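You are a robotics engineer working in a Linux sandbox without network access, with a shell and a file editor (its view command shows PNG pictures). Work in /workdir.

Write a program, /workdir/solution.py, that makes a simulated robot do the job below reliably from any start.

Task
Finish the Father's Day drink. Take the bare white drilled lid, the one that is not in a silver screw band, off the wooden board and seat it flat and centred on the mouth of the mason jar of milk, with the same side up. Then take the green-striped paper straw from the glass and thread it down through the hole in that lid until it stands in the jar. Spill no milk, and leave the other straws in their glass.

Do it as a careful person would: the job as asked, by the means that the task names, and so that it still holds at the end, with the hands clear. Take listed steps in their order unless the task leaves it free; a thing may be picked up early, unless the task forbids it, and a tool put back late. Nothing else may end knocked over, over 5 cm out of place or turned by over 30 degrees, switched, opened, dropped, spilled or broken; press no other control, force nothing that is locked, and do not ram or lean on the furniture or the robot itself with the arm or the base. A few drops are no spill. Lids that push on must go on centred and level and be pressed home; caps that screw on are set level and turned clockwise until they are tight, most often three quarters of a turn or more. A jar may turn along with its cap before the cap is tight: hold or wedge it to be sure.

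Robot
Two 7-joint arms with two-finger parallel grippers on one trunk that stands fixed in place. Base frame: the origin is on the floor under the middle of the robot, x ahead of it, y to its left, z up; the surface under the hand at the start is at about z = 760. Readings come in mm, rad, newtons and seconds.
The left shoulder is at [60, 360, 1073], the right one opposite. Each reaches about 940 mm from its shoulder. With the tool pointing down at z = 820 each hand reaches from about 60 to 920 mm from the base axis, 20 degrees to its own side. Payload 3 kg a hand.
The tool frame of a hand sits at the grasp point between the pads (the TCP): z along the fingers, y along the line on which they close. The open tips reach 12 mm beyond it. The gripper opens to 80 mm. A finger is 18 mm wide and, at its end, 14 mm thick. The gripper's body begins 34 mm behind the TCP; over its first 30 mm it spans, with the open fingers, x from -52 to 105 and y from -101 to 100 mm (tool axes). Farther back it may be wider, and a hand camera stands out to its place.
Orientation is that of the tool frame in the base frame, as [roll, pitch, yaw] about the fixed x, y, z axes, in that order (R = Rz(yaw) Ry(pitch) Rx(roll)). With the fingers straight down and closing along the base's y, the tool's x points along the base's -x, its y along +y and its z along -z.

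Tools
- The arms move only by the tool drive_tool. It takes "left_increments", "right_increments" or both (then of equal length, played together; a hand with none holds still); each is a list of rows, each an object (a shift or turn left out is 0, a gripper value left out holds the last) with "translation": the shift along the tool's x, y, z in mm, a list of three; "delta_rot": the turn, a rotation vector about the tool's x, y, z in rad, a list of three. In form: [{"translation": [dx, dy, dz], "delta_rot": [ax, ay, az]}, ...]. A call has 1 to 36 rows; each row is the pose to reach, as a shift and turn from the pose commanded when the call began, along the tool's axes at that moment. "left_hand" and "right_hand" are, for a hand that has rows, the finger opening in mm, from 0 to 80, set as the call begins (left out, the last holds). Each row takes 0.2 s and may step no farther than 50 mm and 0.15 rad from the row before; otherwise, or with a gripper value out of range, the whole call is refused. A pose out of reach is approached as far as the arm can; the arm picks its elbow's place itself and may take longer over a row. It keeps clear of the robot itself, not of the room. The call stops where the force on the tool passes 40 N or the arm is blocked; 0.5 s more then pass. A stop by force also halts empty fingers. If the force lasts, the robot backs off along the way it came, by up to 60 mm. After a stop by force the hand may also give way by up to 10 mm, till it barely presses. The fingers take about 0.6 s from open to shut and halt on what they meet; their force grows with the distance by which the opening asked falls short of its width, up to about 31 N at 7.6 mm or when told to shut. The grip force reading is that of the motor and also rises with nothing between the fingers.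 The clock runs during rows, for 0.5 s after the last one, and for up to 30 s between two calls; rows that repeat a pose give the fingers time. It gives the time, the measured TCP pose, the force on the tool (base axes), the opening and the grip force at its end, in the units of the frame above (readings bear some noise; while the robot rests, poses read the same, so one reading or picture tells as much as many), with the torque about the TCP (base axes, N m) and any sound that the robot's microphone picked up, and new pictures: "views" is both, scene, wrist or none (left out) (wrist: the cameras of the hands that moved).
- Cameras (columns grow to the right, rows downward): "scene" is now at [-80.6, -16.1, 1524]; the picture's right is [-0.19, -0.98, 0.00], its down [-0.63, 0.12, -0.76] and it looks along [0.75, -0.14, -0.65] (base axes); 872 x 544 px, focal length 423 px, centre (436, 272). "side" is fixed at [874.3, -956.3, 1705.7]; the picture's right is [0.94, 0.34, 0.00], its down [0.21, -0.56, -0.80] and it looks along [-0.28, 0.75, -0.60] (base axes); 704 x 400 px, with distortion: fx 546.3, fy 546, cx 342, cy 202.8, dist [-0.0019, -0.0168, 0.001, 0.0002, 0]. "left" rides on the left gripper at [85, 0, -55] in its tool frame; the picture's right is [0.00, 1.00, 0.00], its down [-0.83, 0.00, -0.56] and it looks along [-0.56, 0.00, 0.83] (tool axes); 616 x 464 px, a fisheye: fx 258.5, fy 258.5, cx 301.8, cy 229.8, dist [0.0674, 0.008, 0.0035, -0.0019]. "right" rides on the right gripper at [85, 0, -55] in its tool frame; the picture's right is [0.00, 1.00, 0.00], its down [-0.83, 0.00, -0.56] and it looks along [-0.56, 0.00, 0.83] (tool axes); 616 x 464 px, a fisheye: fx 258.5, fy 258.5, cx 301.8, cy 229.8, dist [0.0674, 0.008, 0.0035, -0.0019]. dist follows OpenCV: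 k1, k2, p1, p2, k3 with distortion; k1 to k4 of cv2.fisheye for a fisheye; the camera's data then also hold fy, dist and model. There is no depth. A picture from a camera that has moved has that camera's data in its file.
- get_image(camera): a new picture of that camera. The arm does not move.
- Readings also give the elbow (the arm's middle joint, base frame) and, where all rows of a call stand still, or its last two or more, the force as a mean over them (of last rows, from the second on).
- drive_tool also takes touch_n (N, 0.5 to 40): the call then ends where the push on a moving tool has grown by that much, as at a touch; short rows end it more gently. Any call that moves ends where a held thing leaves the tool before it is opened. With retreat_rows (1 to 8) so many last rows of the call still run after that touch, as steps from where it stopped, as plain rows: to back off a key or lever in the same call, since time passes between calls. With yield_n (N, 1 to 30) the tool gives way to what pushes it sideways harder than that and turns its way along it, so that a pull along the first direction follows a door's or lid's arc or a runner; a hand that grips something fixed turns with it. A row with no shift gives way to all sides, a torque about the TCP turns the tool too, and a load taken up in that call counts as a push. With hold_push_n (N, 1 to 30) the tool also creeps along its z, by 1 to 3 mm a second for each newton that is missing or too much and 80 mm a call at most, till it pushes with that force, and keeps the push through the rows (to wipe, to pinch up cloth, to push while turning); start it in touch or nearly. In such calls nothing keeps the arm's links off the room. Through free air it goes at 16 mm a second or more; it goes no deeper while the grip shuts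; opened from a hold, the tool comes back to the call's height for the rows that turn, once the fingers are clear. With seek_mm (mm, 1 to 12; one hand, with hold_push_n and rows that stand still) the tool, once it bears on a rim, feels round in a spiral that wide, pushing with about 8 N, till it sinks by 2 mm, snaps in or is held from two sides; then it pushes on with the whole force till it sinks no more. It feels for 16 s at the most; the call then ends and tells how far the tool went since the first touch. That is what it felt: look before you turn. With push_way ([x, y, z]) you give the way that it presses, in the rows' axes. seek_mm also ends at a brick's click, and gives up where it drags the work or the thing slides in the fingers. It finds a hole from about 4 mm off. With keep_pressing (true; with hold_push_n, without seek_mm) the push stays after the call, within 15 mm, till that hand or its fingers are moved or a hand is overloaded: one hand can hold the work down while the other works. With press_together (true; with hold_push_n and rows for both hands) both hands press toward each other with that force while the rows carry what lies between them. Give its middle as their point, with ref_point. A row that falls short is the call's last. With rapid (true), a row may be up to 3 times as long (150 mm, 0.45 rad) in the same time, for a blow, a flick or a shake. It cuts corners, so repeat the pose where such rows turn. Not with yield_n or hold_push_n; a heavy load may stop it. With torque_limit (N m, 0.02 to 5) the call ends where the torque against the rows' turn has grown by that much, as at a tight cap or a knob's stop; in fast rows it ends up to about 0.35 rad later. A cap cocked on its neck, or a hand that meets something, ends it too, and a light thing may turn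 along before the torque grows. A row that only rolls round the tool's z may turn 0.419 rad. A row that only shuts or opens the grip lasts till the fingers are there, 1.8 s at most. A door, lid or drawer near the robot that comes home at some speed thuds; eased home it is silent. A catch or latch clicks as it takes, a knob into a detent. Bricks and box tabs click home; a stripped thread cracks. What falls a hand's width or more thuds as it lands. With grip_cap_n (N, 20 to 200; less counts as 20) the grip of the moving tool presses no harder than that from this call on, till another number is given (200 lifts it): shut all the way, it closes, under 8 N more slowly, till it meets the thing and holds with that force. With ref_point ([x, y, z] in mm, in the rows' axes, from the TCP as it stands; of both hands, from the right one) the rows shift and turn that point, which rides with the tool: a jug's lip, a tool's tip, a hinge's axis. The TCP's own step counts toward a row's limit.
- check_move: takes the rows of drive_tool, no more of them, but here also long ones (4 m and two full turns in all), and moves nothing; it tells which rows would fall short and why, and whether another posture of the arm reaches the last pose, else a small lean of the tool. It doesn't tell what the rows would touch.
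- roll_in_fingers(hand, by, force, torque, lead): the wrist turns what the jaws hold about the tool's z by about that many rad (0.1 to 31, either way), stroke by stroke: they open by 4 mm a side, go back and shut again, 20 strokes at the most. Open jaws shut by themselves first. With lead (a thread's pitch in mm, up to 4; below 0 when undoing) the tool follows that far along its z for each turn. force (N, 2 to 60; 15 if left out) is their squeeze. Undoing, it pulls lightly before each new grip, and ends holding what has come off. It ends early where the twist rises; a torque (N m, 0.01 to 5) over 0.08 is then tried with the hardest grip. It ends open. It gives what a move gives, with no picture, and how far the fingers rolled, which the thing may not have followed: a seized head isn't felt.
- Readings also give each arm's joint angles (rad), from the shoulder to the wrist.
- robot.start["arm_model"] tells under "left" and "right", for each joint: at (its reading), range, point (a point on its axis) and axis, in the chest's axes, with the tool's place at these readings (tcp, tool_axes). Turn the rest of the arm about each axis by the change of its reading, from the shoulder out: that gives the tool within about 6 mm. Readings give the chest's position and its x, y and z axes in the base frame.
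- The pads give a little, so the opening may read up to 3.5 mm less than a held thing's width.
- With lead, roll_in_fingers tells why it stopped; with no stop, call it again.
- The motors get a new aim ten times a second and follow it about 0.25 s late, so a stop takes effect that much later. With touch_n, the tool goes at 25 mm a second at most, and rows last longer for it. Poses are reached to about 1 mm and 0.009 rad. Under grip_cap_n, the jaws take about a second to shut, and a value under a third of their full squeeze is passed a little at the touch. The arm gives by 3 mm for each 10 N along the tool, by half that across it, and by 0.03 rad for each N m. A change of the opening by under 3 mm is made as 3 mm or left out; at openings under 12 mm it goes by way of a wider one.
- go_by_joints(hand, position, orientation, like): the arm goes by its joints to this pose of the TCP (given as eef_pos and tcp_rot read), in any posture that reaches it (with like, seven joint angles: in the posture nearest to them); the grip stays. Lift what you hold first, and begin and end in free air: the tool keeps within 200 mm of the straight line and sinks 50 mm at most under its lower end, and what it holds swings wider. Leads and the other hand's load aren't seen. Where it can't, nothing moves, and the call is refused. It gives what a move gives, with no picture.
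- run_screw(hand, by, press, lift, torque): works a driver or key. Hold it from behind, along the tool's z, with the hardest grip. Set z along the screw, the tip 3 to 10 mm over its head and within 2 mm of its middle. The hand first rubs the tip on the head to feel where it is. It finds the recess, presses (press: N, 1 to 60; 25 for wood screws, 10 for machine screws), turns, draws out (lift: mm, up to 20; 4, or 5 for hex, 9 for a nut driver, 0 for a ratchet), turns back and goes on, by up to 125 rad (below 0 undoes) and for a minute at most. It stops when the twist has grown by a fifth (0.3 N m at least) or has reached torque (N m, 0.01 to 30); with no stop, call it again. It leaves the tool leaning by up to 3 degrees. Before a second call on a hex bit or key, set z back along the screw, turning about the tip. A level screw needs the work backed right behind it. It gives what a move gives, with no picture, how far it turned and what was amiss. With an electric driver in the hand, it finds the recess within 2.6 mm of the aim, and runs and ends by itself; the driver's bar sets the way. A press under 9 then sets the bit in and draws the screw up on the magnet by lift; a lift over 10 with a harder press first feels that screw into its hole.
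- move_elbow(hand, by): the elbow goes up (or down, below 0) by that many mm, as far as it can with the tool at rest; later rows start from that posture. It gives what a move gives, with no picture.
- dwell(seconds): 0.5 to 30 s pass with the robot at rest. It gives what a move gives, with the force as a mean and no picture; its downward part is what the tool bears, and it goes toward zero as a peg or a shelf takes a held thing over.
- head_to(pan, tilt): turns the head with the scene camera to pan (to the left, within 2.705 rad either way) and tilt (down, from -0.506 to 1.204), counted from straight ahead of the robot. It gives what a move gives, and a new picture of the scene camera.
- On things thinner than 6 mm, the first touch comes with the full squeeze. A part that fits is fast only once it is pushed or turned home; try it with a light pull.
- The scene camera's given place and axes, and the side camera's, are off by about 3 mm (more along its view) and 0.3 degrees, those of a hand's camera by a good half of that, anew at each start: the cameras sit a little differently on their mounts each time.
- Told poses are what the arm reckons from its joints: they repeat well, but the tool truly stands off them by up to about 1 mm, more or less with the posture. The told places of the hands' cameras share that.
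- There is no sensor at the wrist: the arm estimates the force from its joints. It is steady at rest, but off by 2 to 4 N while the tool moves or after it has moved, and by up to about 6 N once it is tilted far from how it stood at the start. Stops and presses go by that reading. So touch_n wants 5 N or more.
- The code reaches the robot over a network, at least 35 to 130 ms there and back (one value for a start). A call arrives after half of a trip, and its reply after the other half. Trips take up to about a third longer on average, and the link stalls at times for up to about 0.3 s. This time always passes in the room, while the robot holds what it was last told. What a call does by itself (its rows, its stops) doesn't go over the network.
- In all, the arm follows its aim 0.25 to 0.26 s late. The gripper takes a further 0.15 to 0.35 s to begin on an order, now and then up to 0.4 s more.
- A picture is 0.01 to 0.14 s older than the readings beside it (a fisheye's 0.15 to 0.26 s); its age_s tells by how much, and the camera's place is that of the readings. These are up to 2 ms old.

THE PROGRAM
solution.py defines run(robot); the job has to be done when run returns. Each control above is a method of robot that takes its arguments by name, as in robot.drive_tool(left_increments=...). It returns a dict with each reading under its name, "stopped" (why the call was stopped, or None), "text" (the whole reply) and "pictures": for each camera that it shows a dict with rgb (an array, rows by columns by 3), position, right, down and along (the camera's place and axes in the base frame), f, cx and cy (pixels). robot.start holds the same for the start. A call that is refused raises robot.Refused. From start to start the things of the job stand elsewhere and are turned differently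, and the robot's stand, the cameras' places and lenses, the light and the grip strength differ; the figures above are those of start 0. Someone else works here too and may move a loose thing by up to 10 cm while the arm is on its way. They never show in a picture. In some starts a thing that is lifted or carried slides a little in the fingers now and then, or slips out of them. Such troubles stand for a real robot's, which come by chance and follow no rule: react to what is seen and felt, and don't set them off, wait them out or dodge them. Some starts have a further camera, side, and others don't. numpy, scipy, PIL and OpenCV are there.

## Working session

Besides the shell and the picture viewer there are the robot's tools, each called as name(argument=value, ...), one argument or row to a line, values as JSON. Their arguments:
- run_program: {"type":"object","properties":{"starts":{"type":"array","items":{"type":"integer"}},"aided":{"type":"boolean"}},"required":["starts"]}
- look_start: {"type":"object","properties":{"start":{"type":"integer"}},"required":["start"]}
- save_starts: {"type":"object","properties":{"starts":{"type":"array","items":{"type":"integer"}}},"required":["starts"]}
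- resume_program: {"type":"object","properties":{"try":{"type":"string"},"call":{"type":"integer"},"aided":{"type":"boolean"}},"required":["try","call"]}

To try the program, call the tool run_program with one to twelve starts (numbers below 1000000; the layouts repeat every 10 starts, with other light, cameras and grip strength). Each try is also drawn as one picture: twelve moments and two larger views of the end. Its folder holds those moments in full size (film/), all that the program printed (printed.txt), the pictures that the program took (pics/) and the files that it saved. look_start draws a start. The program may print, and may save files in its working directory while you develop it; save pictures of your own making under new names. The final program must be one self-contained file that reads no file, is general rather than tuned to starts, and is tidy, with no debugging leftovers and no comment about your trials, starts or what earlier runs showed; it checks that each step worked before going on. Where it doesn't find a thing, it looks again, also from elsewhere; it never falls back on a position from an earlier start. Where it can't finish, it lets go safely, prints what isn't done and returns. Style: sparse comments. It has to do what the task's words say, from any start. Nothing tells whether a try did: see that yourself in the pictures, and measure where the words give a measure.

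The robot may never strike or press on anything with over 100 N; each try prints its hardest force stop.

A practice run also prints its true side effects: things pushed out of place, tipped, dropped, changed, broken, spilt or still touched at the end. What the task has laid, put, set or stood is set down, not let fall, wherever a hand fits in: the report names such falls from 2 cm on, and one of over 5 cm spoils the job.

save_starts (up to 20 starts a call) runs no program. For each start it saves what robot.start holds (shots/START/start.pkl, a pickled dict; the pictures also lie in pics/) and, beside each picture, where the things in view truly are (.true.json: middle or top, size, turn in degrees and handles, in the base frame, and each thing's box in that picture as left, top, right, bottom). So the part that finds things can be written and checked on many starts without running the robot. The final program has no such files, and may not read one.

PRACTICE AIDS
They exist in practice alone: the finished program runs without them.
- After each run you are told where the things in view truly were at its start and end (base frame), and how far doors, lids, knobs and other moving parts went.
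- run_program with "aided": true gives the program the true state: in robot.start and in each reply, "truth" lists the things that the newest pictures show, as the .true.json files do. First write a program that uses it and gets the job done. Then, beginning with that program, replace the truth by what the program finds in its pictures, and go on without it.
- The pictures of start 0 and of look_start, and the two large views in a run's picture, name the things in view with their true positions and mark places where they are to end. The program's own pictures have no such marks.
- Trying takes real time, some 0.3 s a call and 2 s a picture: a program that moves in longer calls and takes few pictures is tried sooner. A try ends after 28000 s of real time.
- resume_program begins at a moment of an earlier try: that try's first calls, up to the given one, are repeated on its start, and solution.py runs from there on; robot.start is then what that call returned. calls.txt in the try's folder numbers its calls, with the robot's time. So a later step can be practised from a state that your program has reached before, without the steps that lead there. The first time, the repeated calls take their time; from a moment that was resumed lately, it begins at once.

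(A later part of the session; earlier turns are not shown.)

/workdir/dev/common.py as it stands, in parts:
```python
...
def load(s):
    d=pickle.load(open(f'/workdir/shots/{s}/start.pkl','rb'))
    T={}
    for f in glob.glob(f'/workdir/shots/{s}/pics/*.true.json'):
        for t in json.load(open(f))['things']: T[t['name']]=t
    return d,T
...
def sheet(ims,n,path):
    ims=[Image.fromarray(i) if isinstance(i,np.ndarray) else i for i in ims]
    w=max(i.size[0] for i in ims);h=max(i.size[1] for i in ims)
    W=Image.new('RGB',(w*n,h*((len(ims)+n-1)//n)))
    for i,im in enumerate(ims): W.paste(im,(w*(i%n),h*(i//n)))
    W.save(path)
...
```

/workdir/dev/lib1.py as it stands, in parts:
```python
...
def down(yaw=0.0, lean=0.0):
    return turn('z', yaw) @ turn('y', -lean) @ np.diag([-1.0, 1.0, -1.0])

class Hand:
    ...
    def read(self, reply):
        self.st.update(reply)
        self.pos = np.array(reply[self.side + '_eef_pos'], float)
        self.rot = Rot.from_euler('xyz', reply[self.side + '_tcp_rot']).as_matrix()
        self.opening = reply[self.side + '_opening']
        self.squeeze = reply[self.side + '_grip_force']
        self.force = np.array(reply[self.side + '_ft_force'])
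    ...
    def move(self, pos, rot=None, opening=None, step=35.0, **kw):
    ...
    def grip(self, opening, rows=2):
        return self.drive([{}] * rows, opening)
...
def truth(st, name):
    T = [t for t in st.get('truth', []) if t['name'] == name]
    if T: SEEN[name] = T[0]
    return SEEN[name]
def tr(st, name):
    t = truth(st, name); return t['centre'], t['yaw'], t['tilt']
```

run_program(
  starts=[20,21],
  aided=true,
)

```text
start 20: the program ran to its end; ended at 106 s after 84 calls; force stops 0; side effects: straw is still touched; picture: runs/014_start20/film.png
truly, at the start (base frame, mm): drilled jar lid middle [550.0, 170.0, 795.0], turned -90.0 degrees; mason jar middle [461.0, -98.0, 821.0], turned -115.0 degrees; paper straw middle [852.0, -226.0, 858.0], turned -156.0 degrees; bottle cap middle [510.0, -430.0, 977.0], turned -105.0 degrees; original almond milk bottle middle [510.0, -430.0, 871.0], turned -105.0 degrees; screw band middle [653.0, 83.0, 801.0], turned -15.0 degrees; pilot-holed jar lid middle [653.0, 83.0, 796.0], turned -15.0 degrees; centre punch middle [666.0, -348.0, 765.0], turned -15.0 degrees; pine backing board middle [591.0, 240.0, 776.0], turned -90.0 degrees; clippers handle middle [663.0, -200.0, 765.0], turned to 20.0 degrees (shut 0.0, open 20.0); wire clippers middle [699.0, -211.0, 765.0], turned 70.0 degrees; drill chuck middle [753.0, 94.0, 796.0], turned to -0.0 degrees (shut 0.0, open 360.0); kitchen scale tare button middle [664.0, -570.0, 779.0], slid to -0.0 (shut 0.0, open 2.0)
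truly, at the end (base frame, mm): drilled jar lid middle [462.0, -99.0, 882.0], turned 156.0 degrees; mason jar middle [461.0, -98.0, 821.0], turned -114.0 degrees; paper straw middle [462.0, -98.0, 982.0], turned -161.0 degrees; bottle cap middle [510.0, -430.0, 977.0], turned -105.0 degrees; clippers handle middle [663.0, -200.0, 765.0], turned to 20.0 degrees (shut 0.0, open 20.0); screw band middle [653.0, 83.0, 801.0], turned -15.0 degrees; pilot-holed jar lid middle [653.0, 83.0, 796.0], turned -15.0 degrees; original almond milk bottle middle [510.0, -430.0, 871.0], turned -105.0 degrees; pine backing board middle [591.0, 240.0, 776.0], turned -90.0 degrees; wire clippers middle [699.0, -211.0, 765.0], turned 70.0 degrees; drill chuck middle [753.0, 94.0, 796.0], turned to -0.0 degrees (shut 0.0, open 360.0); centre punch middle [666.0, -348.0, 765.0], turned -15.0 degrees; paper straw middle [853.0, -193.0, 859.0], turned 110.0 degrees
truly, parts that move: clippers handle turns from 0 (shut) to 20 (open) degrees: 20 at the start, 20 to 20 on the way, 20 at the end; drill chuck turns from 0 (shut) to 360 (open) degrees: -0 at the start, -0 to -0 on the way, -0 at the end; kitchen scale tare button slides from 0 (shut) to 2 (open) mm: -0 at the start, -0 to -0 on the way, -0 at the end; drill trigger slides from 0 (shut) to 7 (open) mm: -0 at the start, -0 to -0 on the way, -0 at the end; drill speed switch slides from 0 (shut) to 9 (open) mm: 0 at the start, 0 to 0 on the way, 0 at the end; drill direction switch slides from -4 (shut) to 4 (open) mm: 4 at the start, 4 to 4 on the way, 4 at the end
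start [550. 170. 795.] [461. -98. 821.] [[852.0, -226.0, 858.0]]
lid [550. 170. 795.] [550. 170. 795.]
  off left [550. 170. 800.] by 7.0 0.004 [-1.5 -1.4  1.6] stopped in row 8 (left hand): the force on the tool changed by as much as was asked; the c
held 65.6 25.2 ([550.0, 170.0, 820.0], -90.0, 0) 807.3
  off left [ 401. -158. 1030.] by 3.4 0.009 [ 0.2  0.9 -0.4] 
jar [461. -98. 821.] [461. -98. 821.] ([404.0, -160.0, 1017.0], 156.0, 1)
held 65.6 25.5 ([462.0, -98.0, 927.0], 156.0, 1)
  off left [461. -98. 889.] by 5.2 0.002 [-0.4 -0.9  2. ] stopped in row 8 (left hand): the force on the tool changed by as much as was asked; the c
touch 87.10000000000002 [-0.4 -0.9  2. ] ([462.0, -98.0, 882.0], 156.0, 1)
seated ([462.0, -98.0, 882.0], 156.0, 0) ([461.0, -98.0, 821.0], -115.0, 0)
  off left [ 430.  380. 1120.] by 2.5 0.005 [-0.8 -0.8  0.3] 
straws [ 852. -226.  858.] [([852.0, -226.0, 858.0], -156.0, 25), ([853.0, -193.0, 859.0], 110.0, 24), ([887.0, -227.0, 859.0], -70.0, 24), ([888.0, -194.0, 858.0], 24.0, 25)]
straw ([852.0, -226.0, 858.0], -156.0, 25)
  grip 6.1 0.2
  grip 6.1 0.1
  grip 6.1 0.1
  grip 6.1 0.2
  grip 6.1 0.0
  grip 6.1 0.1
  grip 6.1 0.0
  grip 6.1 0.1
  grip 6.1 0.1
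  grip 6.4 0.1
  grip 6.4 0.1
  grip 5.4 1.3
lifted 5.4 1.7 ([801.0, -247.0, 976.0], -158.0, 26)
over 5.4 0.6 ([463.0, -98.0, 1035.0], -161.0, 1) ([461.0, -98.0, 821.0], -115.0, 0)
  off left [ 392.  -20. 1001.] by 2.2 0.007 [-1.5  1.7 -0.3] 
hover ([462.0, -98.0, 986.0], -161.0, 1) ([462.0, -98.0, 882.0], 156.0, 0)
in 5.4 1.1 [-0.6 -0.6  1.9] ([462.0, -98.0, 982.0], -161.0, 1) ([462.0, -98.0, 882.0], 156.0, 0)
MISSED

start 21: the program ran to its end; ended at 46 s after 36 calls; force stops 0; side effects: none; picture: runs/014_start21/film.png
truly, at the start (base frame, mm): drilled jar lid middle [650.0, 220.0, 795.0], turned -90.0 degrees; mason jar middle [604.0, -231.0, 821.0], turned -24.0 degrees; paper straw middle [952.0, -176.0, 858.0], turned -156.0 degrees; bottle cap middle [610.0, -380.0, 977.0], turned -105.0 degrees; screw band middle [753.0, 133.0, 801.0], turned -15.0 degrees; pilot-holed jar lid middle [753.0, 133.0, 796.0], turned -15.0 degrees; pine backing board middle [691.0, 290.0, 776.0], turned -90.0 degrees; original almond milk bottle middle [610.0, -380.0, 871.0], turned -105.0 degrees; drill chuck middle [853.0, 144.0, 796.0], turned to -0.0 degrees (shut 0.0, open 360.0); drill speed switch middle [915.0, 81.0, 794.0], slid to 0.0 (shut 0.0, open 9.0)
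truly, at the end (base frame, mm): drilled jar lid middle [652.0, 226.0, 795.0], turned -90.0 degrees; mason jar middle [604.0, -231.0, 821.0], turned -24.0 degrees; paper straw middle [952.0, -176.0, 858.0], turned -156.0 degrees; bottle cap middle [610.0, -380.0, 977.0], turned -105.0 degrees; original almond milk bottle middle [610.0, -380.0, 871.0], turned -105.0 degrees; clippers handle middle [763.0, -150.0, 765.0], turned to 20.0 degrees (shut 0.0, open 20.0); centre punch middle [766.0, -298.0, 765.0], turned -15.0 degrees; wire clippers middle [799.0, -161.0, 765.0], turned 70.0 degrees; kitchen scale tare button middle [764.0, -520.0, 779.0], slid to -0.0 (shut 0.0, open 2.0); paper straw middle [953.0, -143.0, 859.0], turned 110.0 degrees; kitchen scale middle [850.0, -465.0, 769.0], turned -90.0 degrees; paper straw middle [987.0, -177.0, 859.0], turned -70.0 degrees; straw glass middle [970.0, -160.0, 813.0], turned -90.0 degrees; paper straw middle [988.0, -144.0, 858.0], turned 24.0 degrees; screw band middle [753.0, 133.0, 801.0], turned -15.0 degrees; pilot-holed jar lid middle [753.0, 133.0, 796.0], turned -15.0 degrees
truly, parts that move: drill chuck turns from 0 (shut) to 360 (open) degrees: -0 at the start, -0 to -0 on the way, -0 at the end; drill speed switch slides from 0 (shut) to 9 (open) mm: 0 at the start, 0 to 0 on the way, 0 at the end; drill trigger slides from 0 (shut) to 7 (open) mm: -0 at the start, -0 to -0 on the way, -0 at the end; drill direction switch slides from -4 (shut) to 4 (open) mm: 4 at the start, 4 to 4 on the way, 4 at the end; clippers handle turns from 0 (shut) to 20 (open) degrees: 20 at the start, 20 to 20 on the way, 20 at the end; kitchen scale tare button slides from 0 (shut) to 2 (open) mm: -0 at the start, -0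 to -0 on the way, -0 at the end
start [650. 220. 795.] [ 604. -231.  821.] [[952.0, -176.0, 858.0]]
lid [650. 220. 795.] [650. 220. 795.]
  off left [650. 220. 800.] by 5.4 0.003 [ 1.1 -0.9  2.1] stopped in row 10 (left hand): the force on the tool changed by as much as was asked; the 
held 66.0 0.1 ([650.0, 221.0, 795.0], -89.0, 0) 805.6999999999999
  off right [652. 226. 925.] by 40.7 0.013 [ 0.4 -0.1  0.5] 
lid [652. 226. 795.] [652. 226. 795.]
  off right [652. 226. 840.] by 96.8 0.006 [ 0.  -0.3  0.6] 
  off right [652. 226. 812.] by 103.3 0.011 [-0.4 -0.9 -0.4] 
  off right [652. 226. 800.] by 98.7 0.012 [-1.2  0.2 -0.4] 
  off right [652. 226. 896.] by 23.8 0.013 [-1.2  0.2 -0.4] 
  off right [652. 226. 921.] by 33.9 0.000 [-1.1  0.2 -0.5] 
held 66.0 0.1 ([652.0, 226.0, 795.0], -90.0, 0) 896.0999999999999
  off right [ 638.  207. 1030.] by 99.4 0.000 [ 0.   0.5 -0.4] 
jar [ 604. -231.  821.] [ 604. -231.  821.] ([652.0, 226.0, 795.0], -90.0, 0)
held 66.0 0.0 ([652.0, 226.0, 795.0], -90.0, 0)
LOST LID
```

```bash
cd /workdir && cat >> dev/common.py <<'EOF'
def log(run):
    return pickle.load(open(f'/workdir/runs/{run}/log.pkl','rb'))
def tagged(L,tag):
    return [e for e in L if e['tag']==tag]
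def tru(e,name):
    T=[t for t in (e['truth'] or []) if t['name']==name]
    return np.array(T[0]['centre'],float) if T else None
def label(im,t):
    im=np.ascontiguousarray(np.array(im)); cv2.putText(im,str(t),(4,16),0,0.55,(255,255,0),1,cv2.LINE_AA); return im
EOF
python3 -c "
import sys; sys.path.insert(0,'dev')
from common import *
L=log('014_start21')
for e in L[:5]: print(e['tag'],e['st']['t'],e['st']['left_eef_pos'],e['st']['left_opening'],e['st']['left_grip_force'],tru(e,'drilled jar lid'))
M=log('014_start20')
ims=[label(e['pic']['rgb'],e['tag']) for e in L[2:4]]+[label(e['pic']['rgb'],e['tag']) for e in M if e['tag'] in ('lidheld','jartop','jar100','jar45','seated45','seatedtop','survey','r25','l25')]
sheet(ims,3,'/tmp/a.png')
"; cut -c1-300 runs/014_start21/calls.txt | head -16
```

```text
lid130 3.8 [649.9, 220.0, 924.9] 79.9 0.1 [650. 220. 795.]
lid45 5.2 [650.3, 220.1, 839.8] 79.9 0.0 [650. 220. 795.]
lidgrasp 9.7 [649.7, 220.4, 805.6] 79.9 0.0 [650. 220. 795.]
lidheld 12.9 [650.1, 220.5, 830.4] 66.0 0.1 [650. 221. 795.]
lid130 29.0 [429.5, 379.2, 1119.8] 79.9 0.1 [652. 226. 795.]
1 1.8 s drive_tool
2 3.8 s drive_tool
3 3.8 s get_image
4 5.2 s drive_tool
5 5.2 s get_image
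6 6.2 s drive_tool
7 8.8 s drive_tool
8 9.7 s drive_tool
9 9.8 s get_image
10 11.6 s drive_tool
11 12.9 s drive_tool
12 13.0 s get_image
13 14.8 s drive_tool
14 16.3 s drive_tool
15 18.5 s drive_tool
16 20.3 s drive_tool
```

View /tmp/a.png

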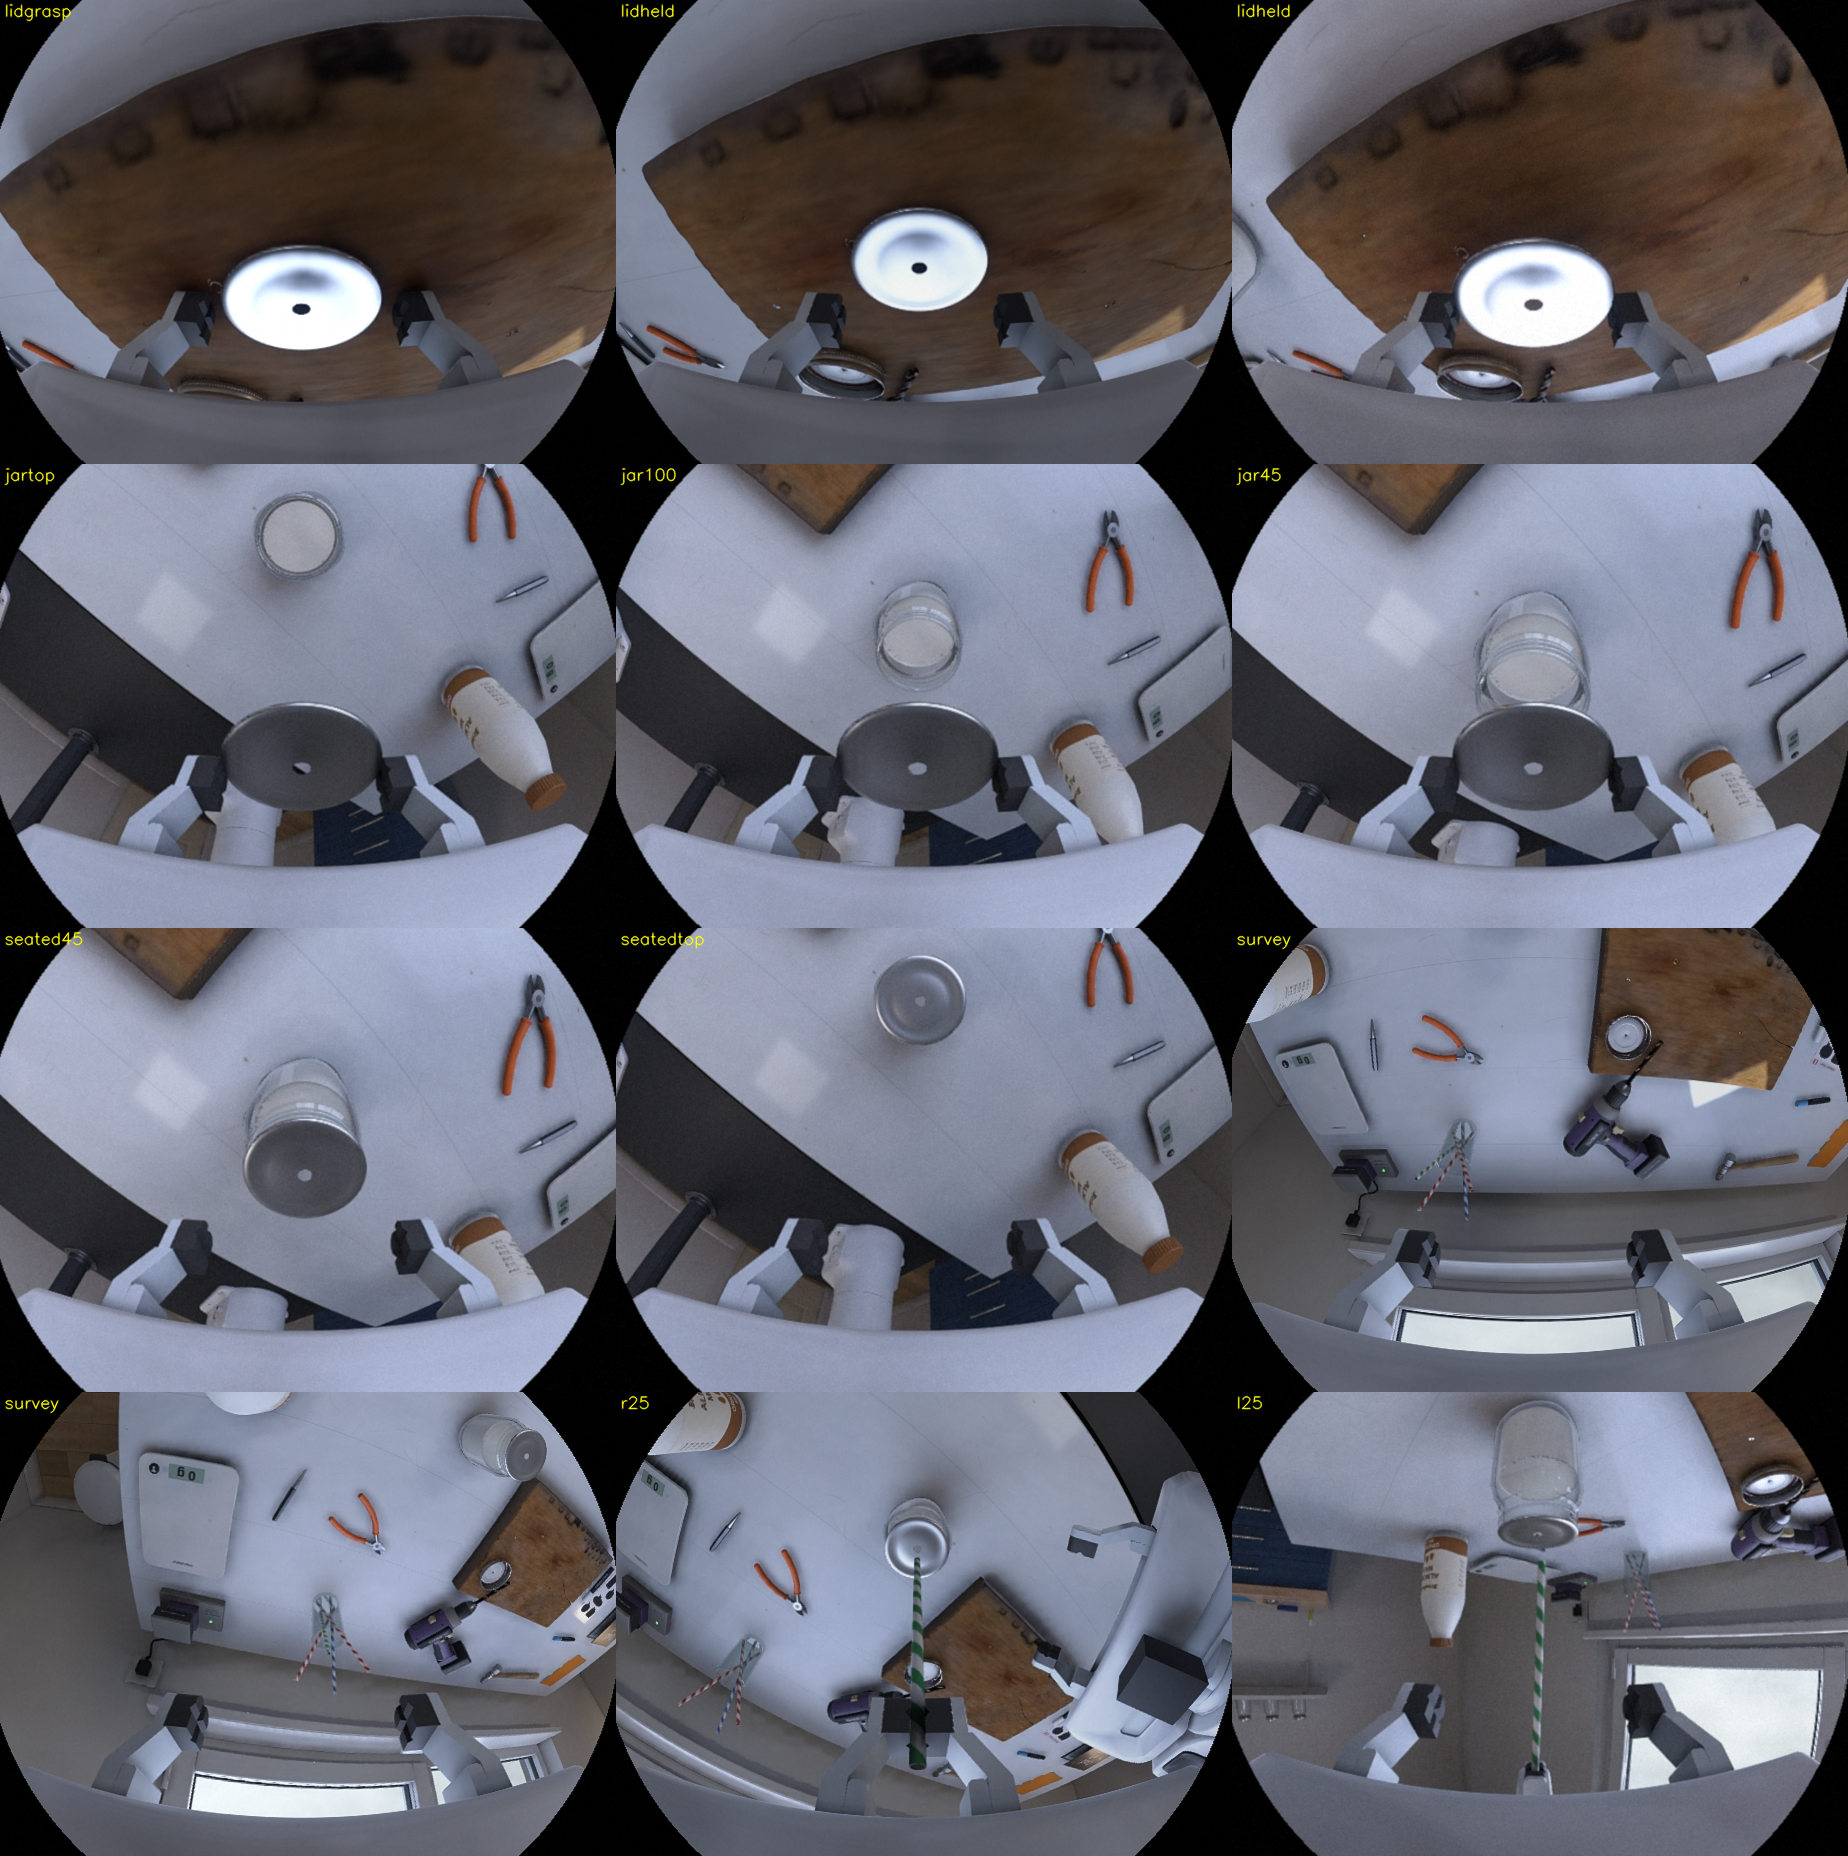

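```bash
cd /workdir && cat > dev/e12.py <<'EOF'
def run(robot):
    st = {}
    H = Hand(robot, 'left', st); LID = 'drilled jar lid'
    def show(t): print(t, H.pos, H.opening, H.squeeze, H.force, tr(st, LID))
    show('begin')
    z0 = H.pos[2]
    for dz in (0, 0, 1.0, 1.0, 1.5, 1.5, 2.0, 2.5, 3.0, 3.5):
        lid = truth(st, LID)['centre']
        H.move([lid[0], lid[1], z0 + dz], step=5); show('at %.1f' % dz)
        s = H.grip(65.5, 4); show('  grip ' + str(s))
        H.move([lid[0], lid[1], z0 + 8], step=4); show('  up')
        H.move([lid[0], lid[1], z0 + dz + 0.5], step=4)
        H.grip(80, 3)
        H.move([lid[0], lid[1], z0 + 8], step=4)
EOF
cat dev/lib1.py dev/e12.py > solution.py
```

```text
(no output)
```

resume_program(
  try="014_start21",
  call=8,
  aided=true,
)

```text
start 21: the program ran to its end; ended at 88 s after 60 calls; force stops 0; side effects: none; picture: runs/015_start21/film.png
truly, at the start (base frame, mm): drilled jar lid middle [650.0, 220.0, 795.0], turned -90.0 degrees; mason jar middle [604.0, -231.0, 821.0], turned -24.0 degrees; paper straw middle [952.0, -176.0, 858.0], turned -156.0 degrees; bottle cap middle [610.0, -380.0, 977.0], turned -105.0 degrees; screw band middle [753.0, 133.0, 801.0], turned -15.0 degrees; pilot-holed jar lid middle [753.0, 133.0, 796.0], turned -15.0 degrees; pine backing board middle [691.0, 290.0, 776.0], turned -90.0 degrees; original almond milk bottle middle [610.0, -380.0, 871.0], turned -105.0 degrees; drill chuck middle [853.0, 144.0, 796.0], turned to -0.0 degrees (shut 0.0, open 360.0); drill speed switch middle [915.0, 81.0, 794.0], slid to 0.0 (shut 0.0, open 9.0)
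truly, at the end (base frame, mm): drilled jar lid middle [650.0, 224.0, 795.0], turned -88.0 degrees; mason jar middle [604.0, -231.0, 821.0], turned -24.0 degrees; paper straw middle [952.0, -176.0, 858.0], turned -156.0 degrees; pine backing board middle [691.0, 290.0, 776.0], turned -90.0 degrees; screw band middle [753.0, 133.0, 801.0], turned -15.0 degrees; pilot-holed jar lid middle [753.0, 133.0, 796.0], turned -15.0 degrees; drill chuck middle [853.0, 144.0, 796.0], turned to -0.0 degrees (shut 0.0, open 360.0); bottle cap middle [610.0, -380.0, 977.0], turned -105.0 degrees; drill trigger middle [942.0, 156.0, 795.0], slid to -0.0 (shut 0.0, open 7.0); drill speed switch middle [915.0, 81.0, 794.0], slid to 0.0 (shut 0.0, open 9.0); drill direction switch middle [949.0, 131.0, 798.0], slid to 4.0 (shut -4.0, open 4.0); cordless drill middle [968.0, 155.0, 794.0], turned 153.0 degrees; original almond milk bottle middle [610.0, -380.0, 871.0], turned -105.0 degrees; chalk marker middle [632.0, 581.0, 768.0], turned -86.0 degrees; marker cap middle [682.0, 585.0, 768.0], turned -86.0 degrees; battery pack middle [1016.0, 238.0, 794.0], turned 153.0 degrees
truly, parts that move: drill chuck turns from 0 (shut) to 360 (open) degrees: -0 at the start, -0 to -0 on the way, -0 at the end; drill speed switch slides from 0 (shut) to 9 (open) mm: 0 at the start, 0 to 0 on the way, 0 at the end; drill trigger slides from 0 (shut) to 7 (open) mm: -0 at the start, -0 to -0 on the way, -0 at the end; drill direction switch slides from -4 (shut) to 4 (open) mm: 4 at the start, 4 to 4 on the way, 4 at the end
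19.6 805.4] 66.0 0.1 [ 0.6 -0.5  2.4] ([650.0, 221.0, 795.0], -90.0, 0)
  up [650.4 219.6 813.2] 66.0 0.1 [0.5 1.8 0.2] ([650.0, 221.0, 795.0], -89.0, 0)
at 0.0 [650.5 220.9 806.1] 79.9 0.1 [-0.3  1.4  1.7] ([650.0, 221.0, 795.0], -89.0, 0)
  grip None [650.5 220.9 805.2] 66.0 0.4 [0.1 2.  2.6] ([650.0, 222.0, 795.0], -89.0, 0)
  up [650.3 221.3 813.8] 66.0 0.1 [0.6 1.2 0.4] ([650.0, 222.0, 795.0], -89.0, 0)
at 1.0 [650.3 222.3 806.9] 79.9 0.1 [ 1.4 -0.8  2.1] ([650.0, 222.0, 795.0], -89.0, 0)
  grip None [650.3 222.3 806.9] 66.0 0.1 [ 1.2 -0.5  2.1] ([650.0, 223.0, 795.0], -88.0, 0)
  up [650.  222.1 813.1] 66.0 0.0 [ 0.7 -0.6  0. ] ([650.0, 223.0, 795.0], -88.0, 0)
at 1.0 [650.5 222.7 806.9] 79.9 0.1 [0.2 1.  1.3] ([650.0, 223.0, 795.0], -88.0, 0)
  grip None [650.4 222.6 806.9] 66.0 0.1 [0.1 0.8 1.2] ([650.0, 223.0, 795.0], -88.0, 0)
  up [650.2 222.7 813.7] 66.0 0.1 [0.7 0.4 0.5] ([650.0, 223.0, 795.0], -88.0, 0)
at 1.5 [650.5 222.4 806.9] 79.9 0.1 [ 1.3 -1.3  1.5] ([650.0, 223.0, 795.0], -88.0, 0)
  grip None [650.5 222.5 806.9] 66.0 0.0 [ 1.  -1.3  1.7] ([650.0, 223.0, 795.0], -88.0, 0)
  up [650.2 222.8 814.1] 66.0 0.0 [ 1.  -0.9  0.6] ([650.0, 223.0, 795.0], -88.0, 0)
at 1.5 [650.2 222.8 806.8] 79.9 0.0 [ 0.2 -0.3  2. ] ([650.0, 223.0, 795.0], -88.0, 0)
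  grip None [650.2 222.8 806.8] 66.0 0.0 [ 0.1 -0.3  2.1] ([650.0, 223.0, 795.0], -88.0, 0)
  up [650.1 222.8 813.6] 66.0 0.0 [ 0.5  0.3 -0.2] ([650.0, 223.0, 795.0], -88.0, 0)
at 2.0 [650.6 222.8 807.6] 79.9 0.1 [ 2.1 -1.5 -1.4] ([650.0, 223.0, 795.0], -88.0, 0)
  grip None [650.6 222.8 807.6] 66.0 0.0 [ 2.2 -1.2 -1.5] ([650.0, 223.0, 795.0], -88.0, 0)
  up [650.6 223.  813.6] 66.0 0.1 [ 2.3 -0.9 -2.2] ([650.0, 223.0, 795.0], -88.0, 0)
at 2.5 [650.5 223.1 808.2] 79.9 0.2 [0.5 0.1 0.6] ([650.0, 223.0, 795.0], -88.0, 0)
  grip None [650.5 223.1 808.2] 66.0 0.1 [0.4 0.  0.5] ([650.0, 224.0, 795.0], -88.0, 0)
  up [650.5 223.2 813.4] 66.0 0.0 [0.5 0.7 0.1] ([650.0, 224.0, 795.0], -88.0, 0)
at 3.0 [650.2 223.2 808.7] 79.9 0.0 [-0.2  0.1  0.8] ([650.0, 224.0, 795.0], -88.0, 0)
  grip None [650.1 223.2 808.7] 66.0 0.0 [-0.2  0.   0.9] ([650.0, 224.0, 795.0], -88.0, 0)
  up [650.3 223.4 813.3] 66.0 0.0 [-0.1 -0.3  0.3] ([650.0, 224.0, 795.0], -88.0, 0)
at 3.5 [650.3 223.5 808.7] 79.9 0.1 [0.  1.3 1.6] ([650.0, 224.0, 795.0], -88.0, 0)
  grip None [650.3 223.6 808.7] 66.0 0.0 [-0.1  1.5  1.5] ([650.0, 224.0, 795.0], -88.0, 0)
  up [650.3 223.6 813.3] 66.0 0.2 [0.3 0.3 0.5] ([650.0, 224.0, 795.0], -88.0, 0)
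```

```bash
cd /workdir && cat > dev/e12.py <<'EOF'
def run(robot):
    st = {}
    H = Hand(robot, 'left', st); LID = 'drilled jar lid'
    z0 = 807.0
    H.move([650, 220, 815], step=4)
    for op in (64, 61, 50):
        for rel in (0, 5, 10, 15, 20, 25):
            t = truth(st, LID); lid = t['centre']
            yaw = np.radians((t['yaw'] + 90) - 30 + rel)
            H.move([lid[0], lid[1], 815], down(yaw), step=10)
            H.move([lid[0], lid[1], z0], step=4)
            H.grip(op, 4); a = (H.opening, H.squeeze)
            H.move([lid[0], lid[1], z0 + 12], step=4)
            H.read(robot.dwell(seconds=3))
            u = truth(st, LID)
            print(op, rel, a, (H.opening, H.squeeze), np.round(H.rot.T @ (np.array(u['centre']) - H.pos), 1), u['yaw'] - t['yaw'], u['tilt'])
            H.move([650, 220, z0 + 1], step=4)
            H.grip(80, 3)
            H.move([650, 220, 815], step=4)
EOF
cat dev/lib1.py dev/e12.py > solution.py
```

```text
(no output)
```

resume_program(
  try="014_start21",
  call=8,
  aided=true,
)

```text
start 21: the program ran to its end; ended at 246 s after 145 calls; force stops 0; side effects: none; picture: runs/016_start21/film.png
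truly, at the start (base frame, mm): drilled jar lid middle [650.0, 220.0, 795.0], turned -90.0 degrees; mason jar middle [604.0, -231.0, 821.0], turned -24.0 degrees; paper straw middle [952.0, -176.0, 858.0], turned -156.0 degrees; bottle cap middle [610.0, -380.0, 977.0], turned -105.0 degrees; screw band middle [753.0, 133.0, 801.0], turned -15.0 degrees; pilot-holed jar lid middle [753.0, 133.0, 796.0], turned -15.0 degrees; pine backing board middle [691.0, 290.0, 776.0], turned -90.0 degrees; original almond milk bottle middle [610.0, -380.0, 871.0], turned -105.0 degrees; drill chuck middle [853.0, 144.0, 796.0], turned to -0.0 degrees (shut 0.0, open 360.0); drill speed switch middle [915.0, 81.0, 794.0], slid to 0.0 (shut 0.0, open 9.0)
truly, at the end (base frame, mm): drilled jar lid middle [650.0, 220.0, 795.0], turned -89.0 degrees; mason jar middle [604.0, -231.0, 821.0], turned -24.0 degrees; paper straw middle [952.0, -176.0, 858.0], turned -156.0 degrees; wood shaving middle [634.0, 199.0, 794.0], turned -163.0 degrees; pine backing board middle [691.0, 290.0, 776.0], turned -90.0 degrees; screw band middle [753.0, 133.0, 801.0], turned -15.0 degrees; pilot-holed jar lid middle [753.0, 133.0, 796.0], turned -15.0 degrees; metal shaving middle [719.0, 344.0, 794.0], turned -91.0 degrees; drill chuck middle [853.0, 144.0, 796.0], turned to -0.0 degrees (shut 0.0, open 360.0); bottle cap middle [610.0, -380.0, 977.0], turned -105.0 degrees; drill trigger middle [942.0, 156.0, 795.0], slid to -0.0 (shut 0.0, open 7.0); drill speed switch middle [915.0, 81.0, 794.0], slid to 0.0 (shut 0.0, open 9.0); drill direction switch middle [949.0, 131.0, 798.0], slid to 4.0 (shut -4.0, open 4.0); cordless drill middle [968.0, 155.0, 794.0], turned 153.0 degrees; original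 almond milk bottle middle [610.0, -380.0, 871.0], turned -105.0 degrees; chalk marker middle [632.0, 581.0, 768.0], turned -86.0 degrees
truly, parts that move: drill chuck turns from 0 (shut) to 360 (open) degrees: -0 at the start, -0 to -0 on the way, -0 at the end; drill speed switch slides from 0 (shut) to 9 (open) mm: 0 at the start, 0 to 0 on the way, 0 at the end; drill trigger slides from 0 (shut) to 7 (open) mm: -0 at the start, -0 to -0 on the way, -0 at the end; drill direction switch slides from -4 (shut) to 4 (open) mm: 4 at the start, 4 to 4 on the way, 4 at the end
64 0 (66.7, 18.1) (66.7, 17.9) [ 0.7  1.2 11.9] 0.0 0
64 5 (66.2, 18.2) (66.2, 17.6) [ 0.5  1.1 11.8] 0.0 0
64 10 (65.5, 17.5) (65.5, 17.2) [ 1.   1.2 12.8] 0.0 0
64 15 (64.6, 16.8) (64.6, 18.0) [ 1.4  1.1 12.2] 0.0 0
64 20 (65.8, 17.3) (65.8, 17.7) [ 1.1  1.1 12.6] 0.0 0
64 25 (66.5, 17.4) (66.5, 17.3) [ 0.4  0.7 12.5] 0.0 0
61 0 (66.5, 32.8) (66.5, 32.4) [ 0.8  1.  12.1] 0.0 0
61 5 (66.2, 28.4) (66.2, 28.5) [ 0.3  1.1 11.9] 0.0 0
61 10 (65.5, 22.3) (65.5, 22.1) [ 0.3  0.5 11.8] 0.0 0
61 15 (64.6, 21.4) (64.6, 21.3) [ 0.6  1.3 12.4] 0.0 0
61 20 (65.5, 22.2) (65.5, 21.8) [ 0.   0.6 12. ] 0.0 0
61 25 (66.2, 29.4) (66.2, 28.7) [ 0.9  0.  12. ] 0.0 0
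50 0 (66.5, 37.5) (66.5, 36.9) [ 0.6  0.5 11.9] 0.0 0
50 5 (66.0, 37.1) (66.0, 36.8) [ 0.5  0.9 11.9] 0.0 0
50 10 (65.3, 37.1) (65.3, 36.5) [ 0.7  1.5 12. ] 0.0 0
50 15 (64.3, 37.1) (64.3, 36.5) [ 0.4  0.5 12.2] 0.0 0
50 20 (65.5, 37.0) (65.5, 37.0) [-0.   0.9 12.7] 0.0 0
50 25 (66.2, 36.9) (66.2, 36.7) [ 1.2  0.1 12.2] 0.0 0
```

```bash
cd /workdir && cat dev/e7.py; cut -c1-420 runs/009_start0/printed.txt | head -30; for r in runs/011_start{3,4,5}; do grep RESULT $r/printed.txt | cut -c1-160; done
```

```text
def grip2(b, op, n=1, **kw):
    t0 = b.st['t']
    rep = b.upd(b.r.drive_tool(left_increments=[{}] * n, right_increments=[{}] * n, left_hand=op, right_hand=op, **kw))
    return rep['left_opening'], rep['right_opening'], round(rep['t'] - t0, 1)
def run(robot):
    b = Bot(robot)
    for cap in ({}, {'grip_cap_n': 20}):
        for wide, op in ((30, 20), (20, 14), (20, 12), (20, 10), (20, 8), (20, 7.4), (20, 6), (12.5, 6), (9.5, 6), (40, 6)):
            out = []
            for k in range(7):
                w = grip2(b, wide, **cap)
                out.append(grip2(b, op, 2, **cap))
            print(cap, wide, op, 'L', [o[0] for o in out], 'R', [o[1] for o in out], 't', [o[2] for o in out], w)
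        grip2(b, 20, **cap); grip2(b, 8, **cap)
        print('steps', [(op, grip2(b, op, 2, **cap)) for op in (6.4, 8, 6, 7.6, 5.9, 7.5, 5.5, 7.5, 5.0)])
{} 30 20 L [20.3, 20.3, 20.3, 20.3, 20.3, 20.3, 20.3] R [20.0, 20.0, 20.0, 20.0, 20.0, 20.0, 20.0] t [1.3, 1.4, 1.4, 1.2, 1.2, 1.3, 1.4] (30.4, 29.9, 1.2)
{} 20 14 L [14.3, 14.3, 14.3, 14.3, 14.3, 14.3, 14.3] R [13.8, 13.8, 13.8, 13.8, 13.8, 13.8, 13.8] t [1.4, 1.2, 1.3, 1.3, 1.4, 1.4, 1.2] (20.3, 20.0, 1.1)
{} 20 12 L [12.5, 12.5, 12.5, 12.5, 12.5, 12.5, 12.5] R [12.0, 12.0, 12.0, 12.0, 12.0, 12.0, 12.0] t [1.3, 1.3, 1.4, 1.2, 1.2, 1.4, 1.4] (20.3, 20.0, 1.1)
{} 20 10 L [10.4, 10.4, 10.4, 10.4, 10.4, 10.4, 10.4] R [9.6, 9.6, 10.4, 10.4, 10.4, 10.4, 10.4] t [1.3, 1.3, 1.4, 1.4, 1.4, 1.4, 1.3] (20.3, 20.5, 1.2)
{} 20 8 L [8.8, 7.8, 7.3, 8.6, 7.5, 9.1, 7.8] R [9.1, 8.1, 7.8, 7.8, 7.8, 7.5, 7.3] t [1.3, 1.2, 1.6, 1.4, 1.1, 1.3, 1.3] (20.0, 19.5, 1.2)
{} 20 7.4 L [7.8, 7.8, 7.5, 7.0, 7.8, 7.8, 7.3] R [8.3, 6.8, 7.3, 6.5, 7.3, 6.5, 7.0] t [1.3, 1.4, 1.4, 1.3, 1.3, 1.4, 1.4] (19.8, 19.5, 1.1)
{} 20 6 L [6.8, 5.5, 6.8, 5.5, 5.2, 6.0, 6.2] R [6.2, 6.5, 6.8, 5.7, 5.2, 6.5, 4.9] t [1.2, 1.4, 1.5, 1.4, 1.4, 1.4, 1.6] (20.0, 19.5, 1.1)
{} 12.5 6 L [6.5, 6.8, 5.7, 5.5, 6.8, 5.7, 5.2] R [6.0, 6.0, 6.0, 6.0, 6.0, 6.0, 6.2] t [1.4, 1.3, 1.3, 1.3, 1.4, 1.4, 1.4] (12.5, 12.2, 0.9)
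{} 9.5 6 L [6.2, 6.5, 5.7, 5.5, 5.7, 6.2, 5.2] R [6.5, 6.5, 5.7, 6.2, 5.2, 5.2, 6.5] t [1.7, 1.9, 1.5, 1.5, 1.4, 1.6, 1.5] (8.6, 10.1, 1.0)
{} 40 6 L [6.2, 6.5, 6.8, 5.5, 7.0, 5.7, 5.5] R [7.0, 6.0, 6.0, 6.0, 6.0, 6.0, 6.0] t [1.3, 1.4, 1.4, 1.4, 1.3, 1.3, 1.4] (39.8, 39.8, 1.6)
steps [(6.4, (7.0, 7.8, 1.0)), (8, (7.0, 7.8, 0.9)), (6, (7.0, 7.8, 1.0)), (7.6, (7.0, 7.8, 0.9)), (5.9, (7.0, 5.7, 1.5)), (7.5, (7.0, 7.0, 1.5)), (5.5, (7.0, 7.0, 0.9)), (7.5, (7.0, 7.0, 1.0)), (5.0, (5.7, 4.2, 1.6))]
{'grip_cap_n': 20} 30 20 L [20.0, 20.0, 20.0, 20.0, 20.0, 20.0, 19.8] R [20.3, 20.3, 20.3, 20.3, 20.3, 20.0, 20.0] t [1.7, 1.6, 1.6, 1.4, 1.6, 1.3, 1.6] (29.9, 30.2, 1.0)
{'grip_cap_n': 20} 20 14 L [13.8, 13.8, 13.8, 13.8, 13.8, 13.8, 13.8] R [14.0, 14.0, 14.0, 14.0, 14.0, 14.0, 14.0] t [1.4, 1.4, 1.2, 1.3, 1.3, 1.3, 1.2] (19.8, 20.0, 1.0)
{'grip_cap_n': 20} 20 12 L [13.8, 13.8, 13.8, 13.8, 13.8, 12.5, 11.4] R [11.2, 12.0, 11.7, 10.9, 11.7, 13.8, 13.8] t [1.9, 1.4, 1.3, 1.8, 1.4, 1.4, 1.8] (20.3, 19.8, 1.2)
{'grip_cap_n': 20} 20 10 L [10.4, 10.4, 10.4, 10.4, 10.4, 10.4, 10.1] R [9.6, 9.1, 9.9, 9.9, 9.9, 9.9, 9.4] t [1.3, 1.3, 1.6, 1.6, 1.4, 1.3, 1.3] (20.3, 19.8, 1.2)
{'grip_cap_n': 20} 20 8 L [8.3, 8.6, 9.1, 8.1, 7.8, 7.5, 7.3] R [8.8, 7.5, 7.0, 7.8, 7.5, 9.1, 7.8] t [1.3, 1.5, 1.6, 1.4, 1.6, 1.5, 1.5] (19.5, 20.0, 1.2)
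{'grip_cap_n': 20} 20 7.4 L [8.8, 7.5, 7.0, 8.3, 8.6, 7.3, 8.6] R [7.5, 7.3, 6.5, 6.5, 7.0, 8.1, 8.1] t [1.5, 1.3, 1.6, 1.6, 1.6, 1.4, 1.6] (20.3, 20.0, 1.3)
{'grip_cap_n': 20} 20 6 L [7.3, 5.2, 5.2, 5.2, 6.8, 5.7, 7.0] R [6.0, 7.8, 7.5, 7.0, 6.2, 5.2, 4.9] t [2.2, 2.4, 2.3, 2.5, 2.3, 2.1, 2.6] (19.5, 20.3, 1.1)
{'grip_cap_n': 20} 12.5 6 L [6.0, 6.0, 6.2, 6.5, 5.2, 6.2, 6.5] R [6.0, 6.0, 6.0, 6.0, 6.2, 6.5, 5.2] t [1.3, 1.3, 1.2, 1.2, 1.4, 1.4, 1.4] (12.2, 12.5, 1.1)
{'grip_cap_n': 20} 9.5 6 L [6.0, 6.0, 5.7, 6.5, 5.2, 6.8, 5.2] R [6.2, 6.5, 6.5, 7.0, 6.5, 6.2, 6.5] t [2.7, 2.1, 1.6, 1.4, 1.5, 1.5, 1.5] (9.6, 10.1, 1.3)
{'grip_cap_n': 20} 40 6 L [6.8, 7.0, 5.7, 4.9, 6.0, 5.2, 6.2] R [7.0, 5.5, 6.5, 6.5, 6.2, 6.5, 6.8] t [3.4, 2.7, 3.3, 2.7, 3.2, 3.2, 3.5] (40.3, 40.3, 1.4)
steps [(6.4, (7.3, 7.5, 1.5)), (8, (7.3, 7.5, 1.0)), (6, (7.3, 7.5, 0.9)), (7.6, (7.3, 7.5, 1.0)), (5.9, (7.3, 7.5, 1.0)), (7.5, (7.3, 7.5, 0.9)), (5.5, (4.7, 5.2, 1.5)), (7.5, (7.5, 8.3, 1.4)), (5.0, (5.2, 4.7, 1.5))]
RESULT 3 5.9 [(5.4, 0.1, -158), (5.4, 1.2, -158), (5.4, 0.6, -158), (5.4, 0.8, -158), (5.4, 1.7, -158)]
RESULT 3 5.7 [(5.4, 1.1, -158), (5.4, 1.6, -158), (5.4, 1.3, -158), (5.4, 1.3, -158), (5.4, 1.4, -158)]
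RESULT 3 5.5 [(5.7, 1.9, -161), (5.4, 0.9, -158), (5.4, 1.2, -158), (5.4, 1.3, -158), (5.4, 1.0, -157)]
RESULT 3 5.3 [(5.4, 1.4, -158), (5.4, 1.5, -158), (5.4, 1.3, -158), (5.4, 1.0, -158), (5.4, 1.5, -157)]
RESULT 4 5.9 [(6.2, 0.1, -153), (7.0, 0.1, -153), (5.9, 0.0, -153), (5.5, 0.4, -158), (5.5, 1.5, -158)]
RESULT 4 5.7 [(5.5, 1.5, -158), (5.5, 2.3, -158), (5.5, 1.9, -158), (5.5, 2.1, -158), (5.5, 2.4, -158)]
RESULT 4 5.5 [(5.5, 1.9, -158), (5.5, 1.4, -158), (5.5, 1.9, -158), (5.5, 2.2, -158), (5.5, 2.1, -157)]
RESULT 4 5.3 [(5.5, 1.7, -158), (5.5, 2.1, -158), (5.5, 2.0, -158), (5.5, 1.8, -158), (5.5, 2.3, -157)]
RESULT 4 5.1 [(5.5, 2.2, -157), (5.5, 1.2, -157), (5.5, 1.8, -157), (5.5, 2.0, -157), (5.5, 2.3, -157)]
RESULT 5 5.9 [(6.7, 0.0, -153), (5.5, 0.3, -156), (5.5, 1.3, -157), (5.5, 1.2, -158), (5.5, 1.9, -159)]
RESULT 5 5.7 [(5.5, 1.2, -157), (5.5, 1.0, -157), (5.5, 1.6, -158), (5.5, 1.5, -158), (5.5, 1.3, -158)]
RESULT 5 5.5 [(5.5, 1.2, -158), (5.5, 1.3, -158), (5.5, 1.8, -158), (5.5, 1.0, -158), (5.5, 0.3, -158)]
RESULT 5 5.3 [(5.5, 0.8, -158), (5.5, 1.6, -158), (5.5, 1.2, -158), (5.5, 0.8, -158), (5.5, 1.4, -158)]
RESULT 5 5.1 [(5.5, 0.6, -158), (5.5, 0.7, -158), (5.5, 1.3, -158), (5.5, 1.3, -158), (5.5, 1.2, -158)]
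RESULT 5 4.9 [(4.4, 21.3, -158), (4.6, 0.1, -158), (5.1, 0.1, -157), (4.6, 0.7, -158), (5.1, 0.0, -156)]
```

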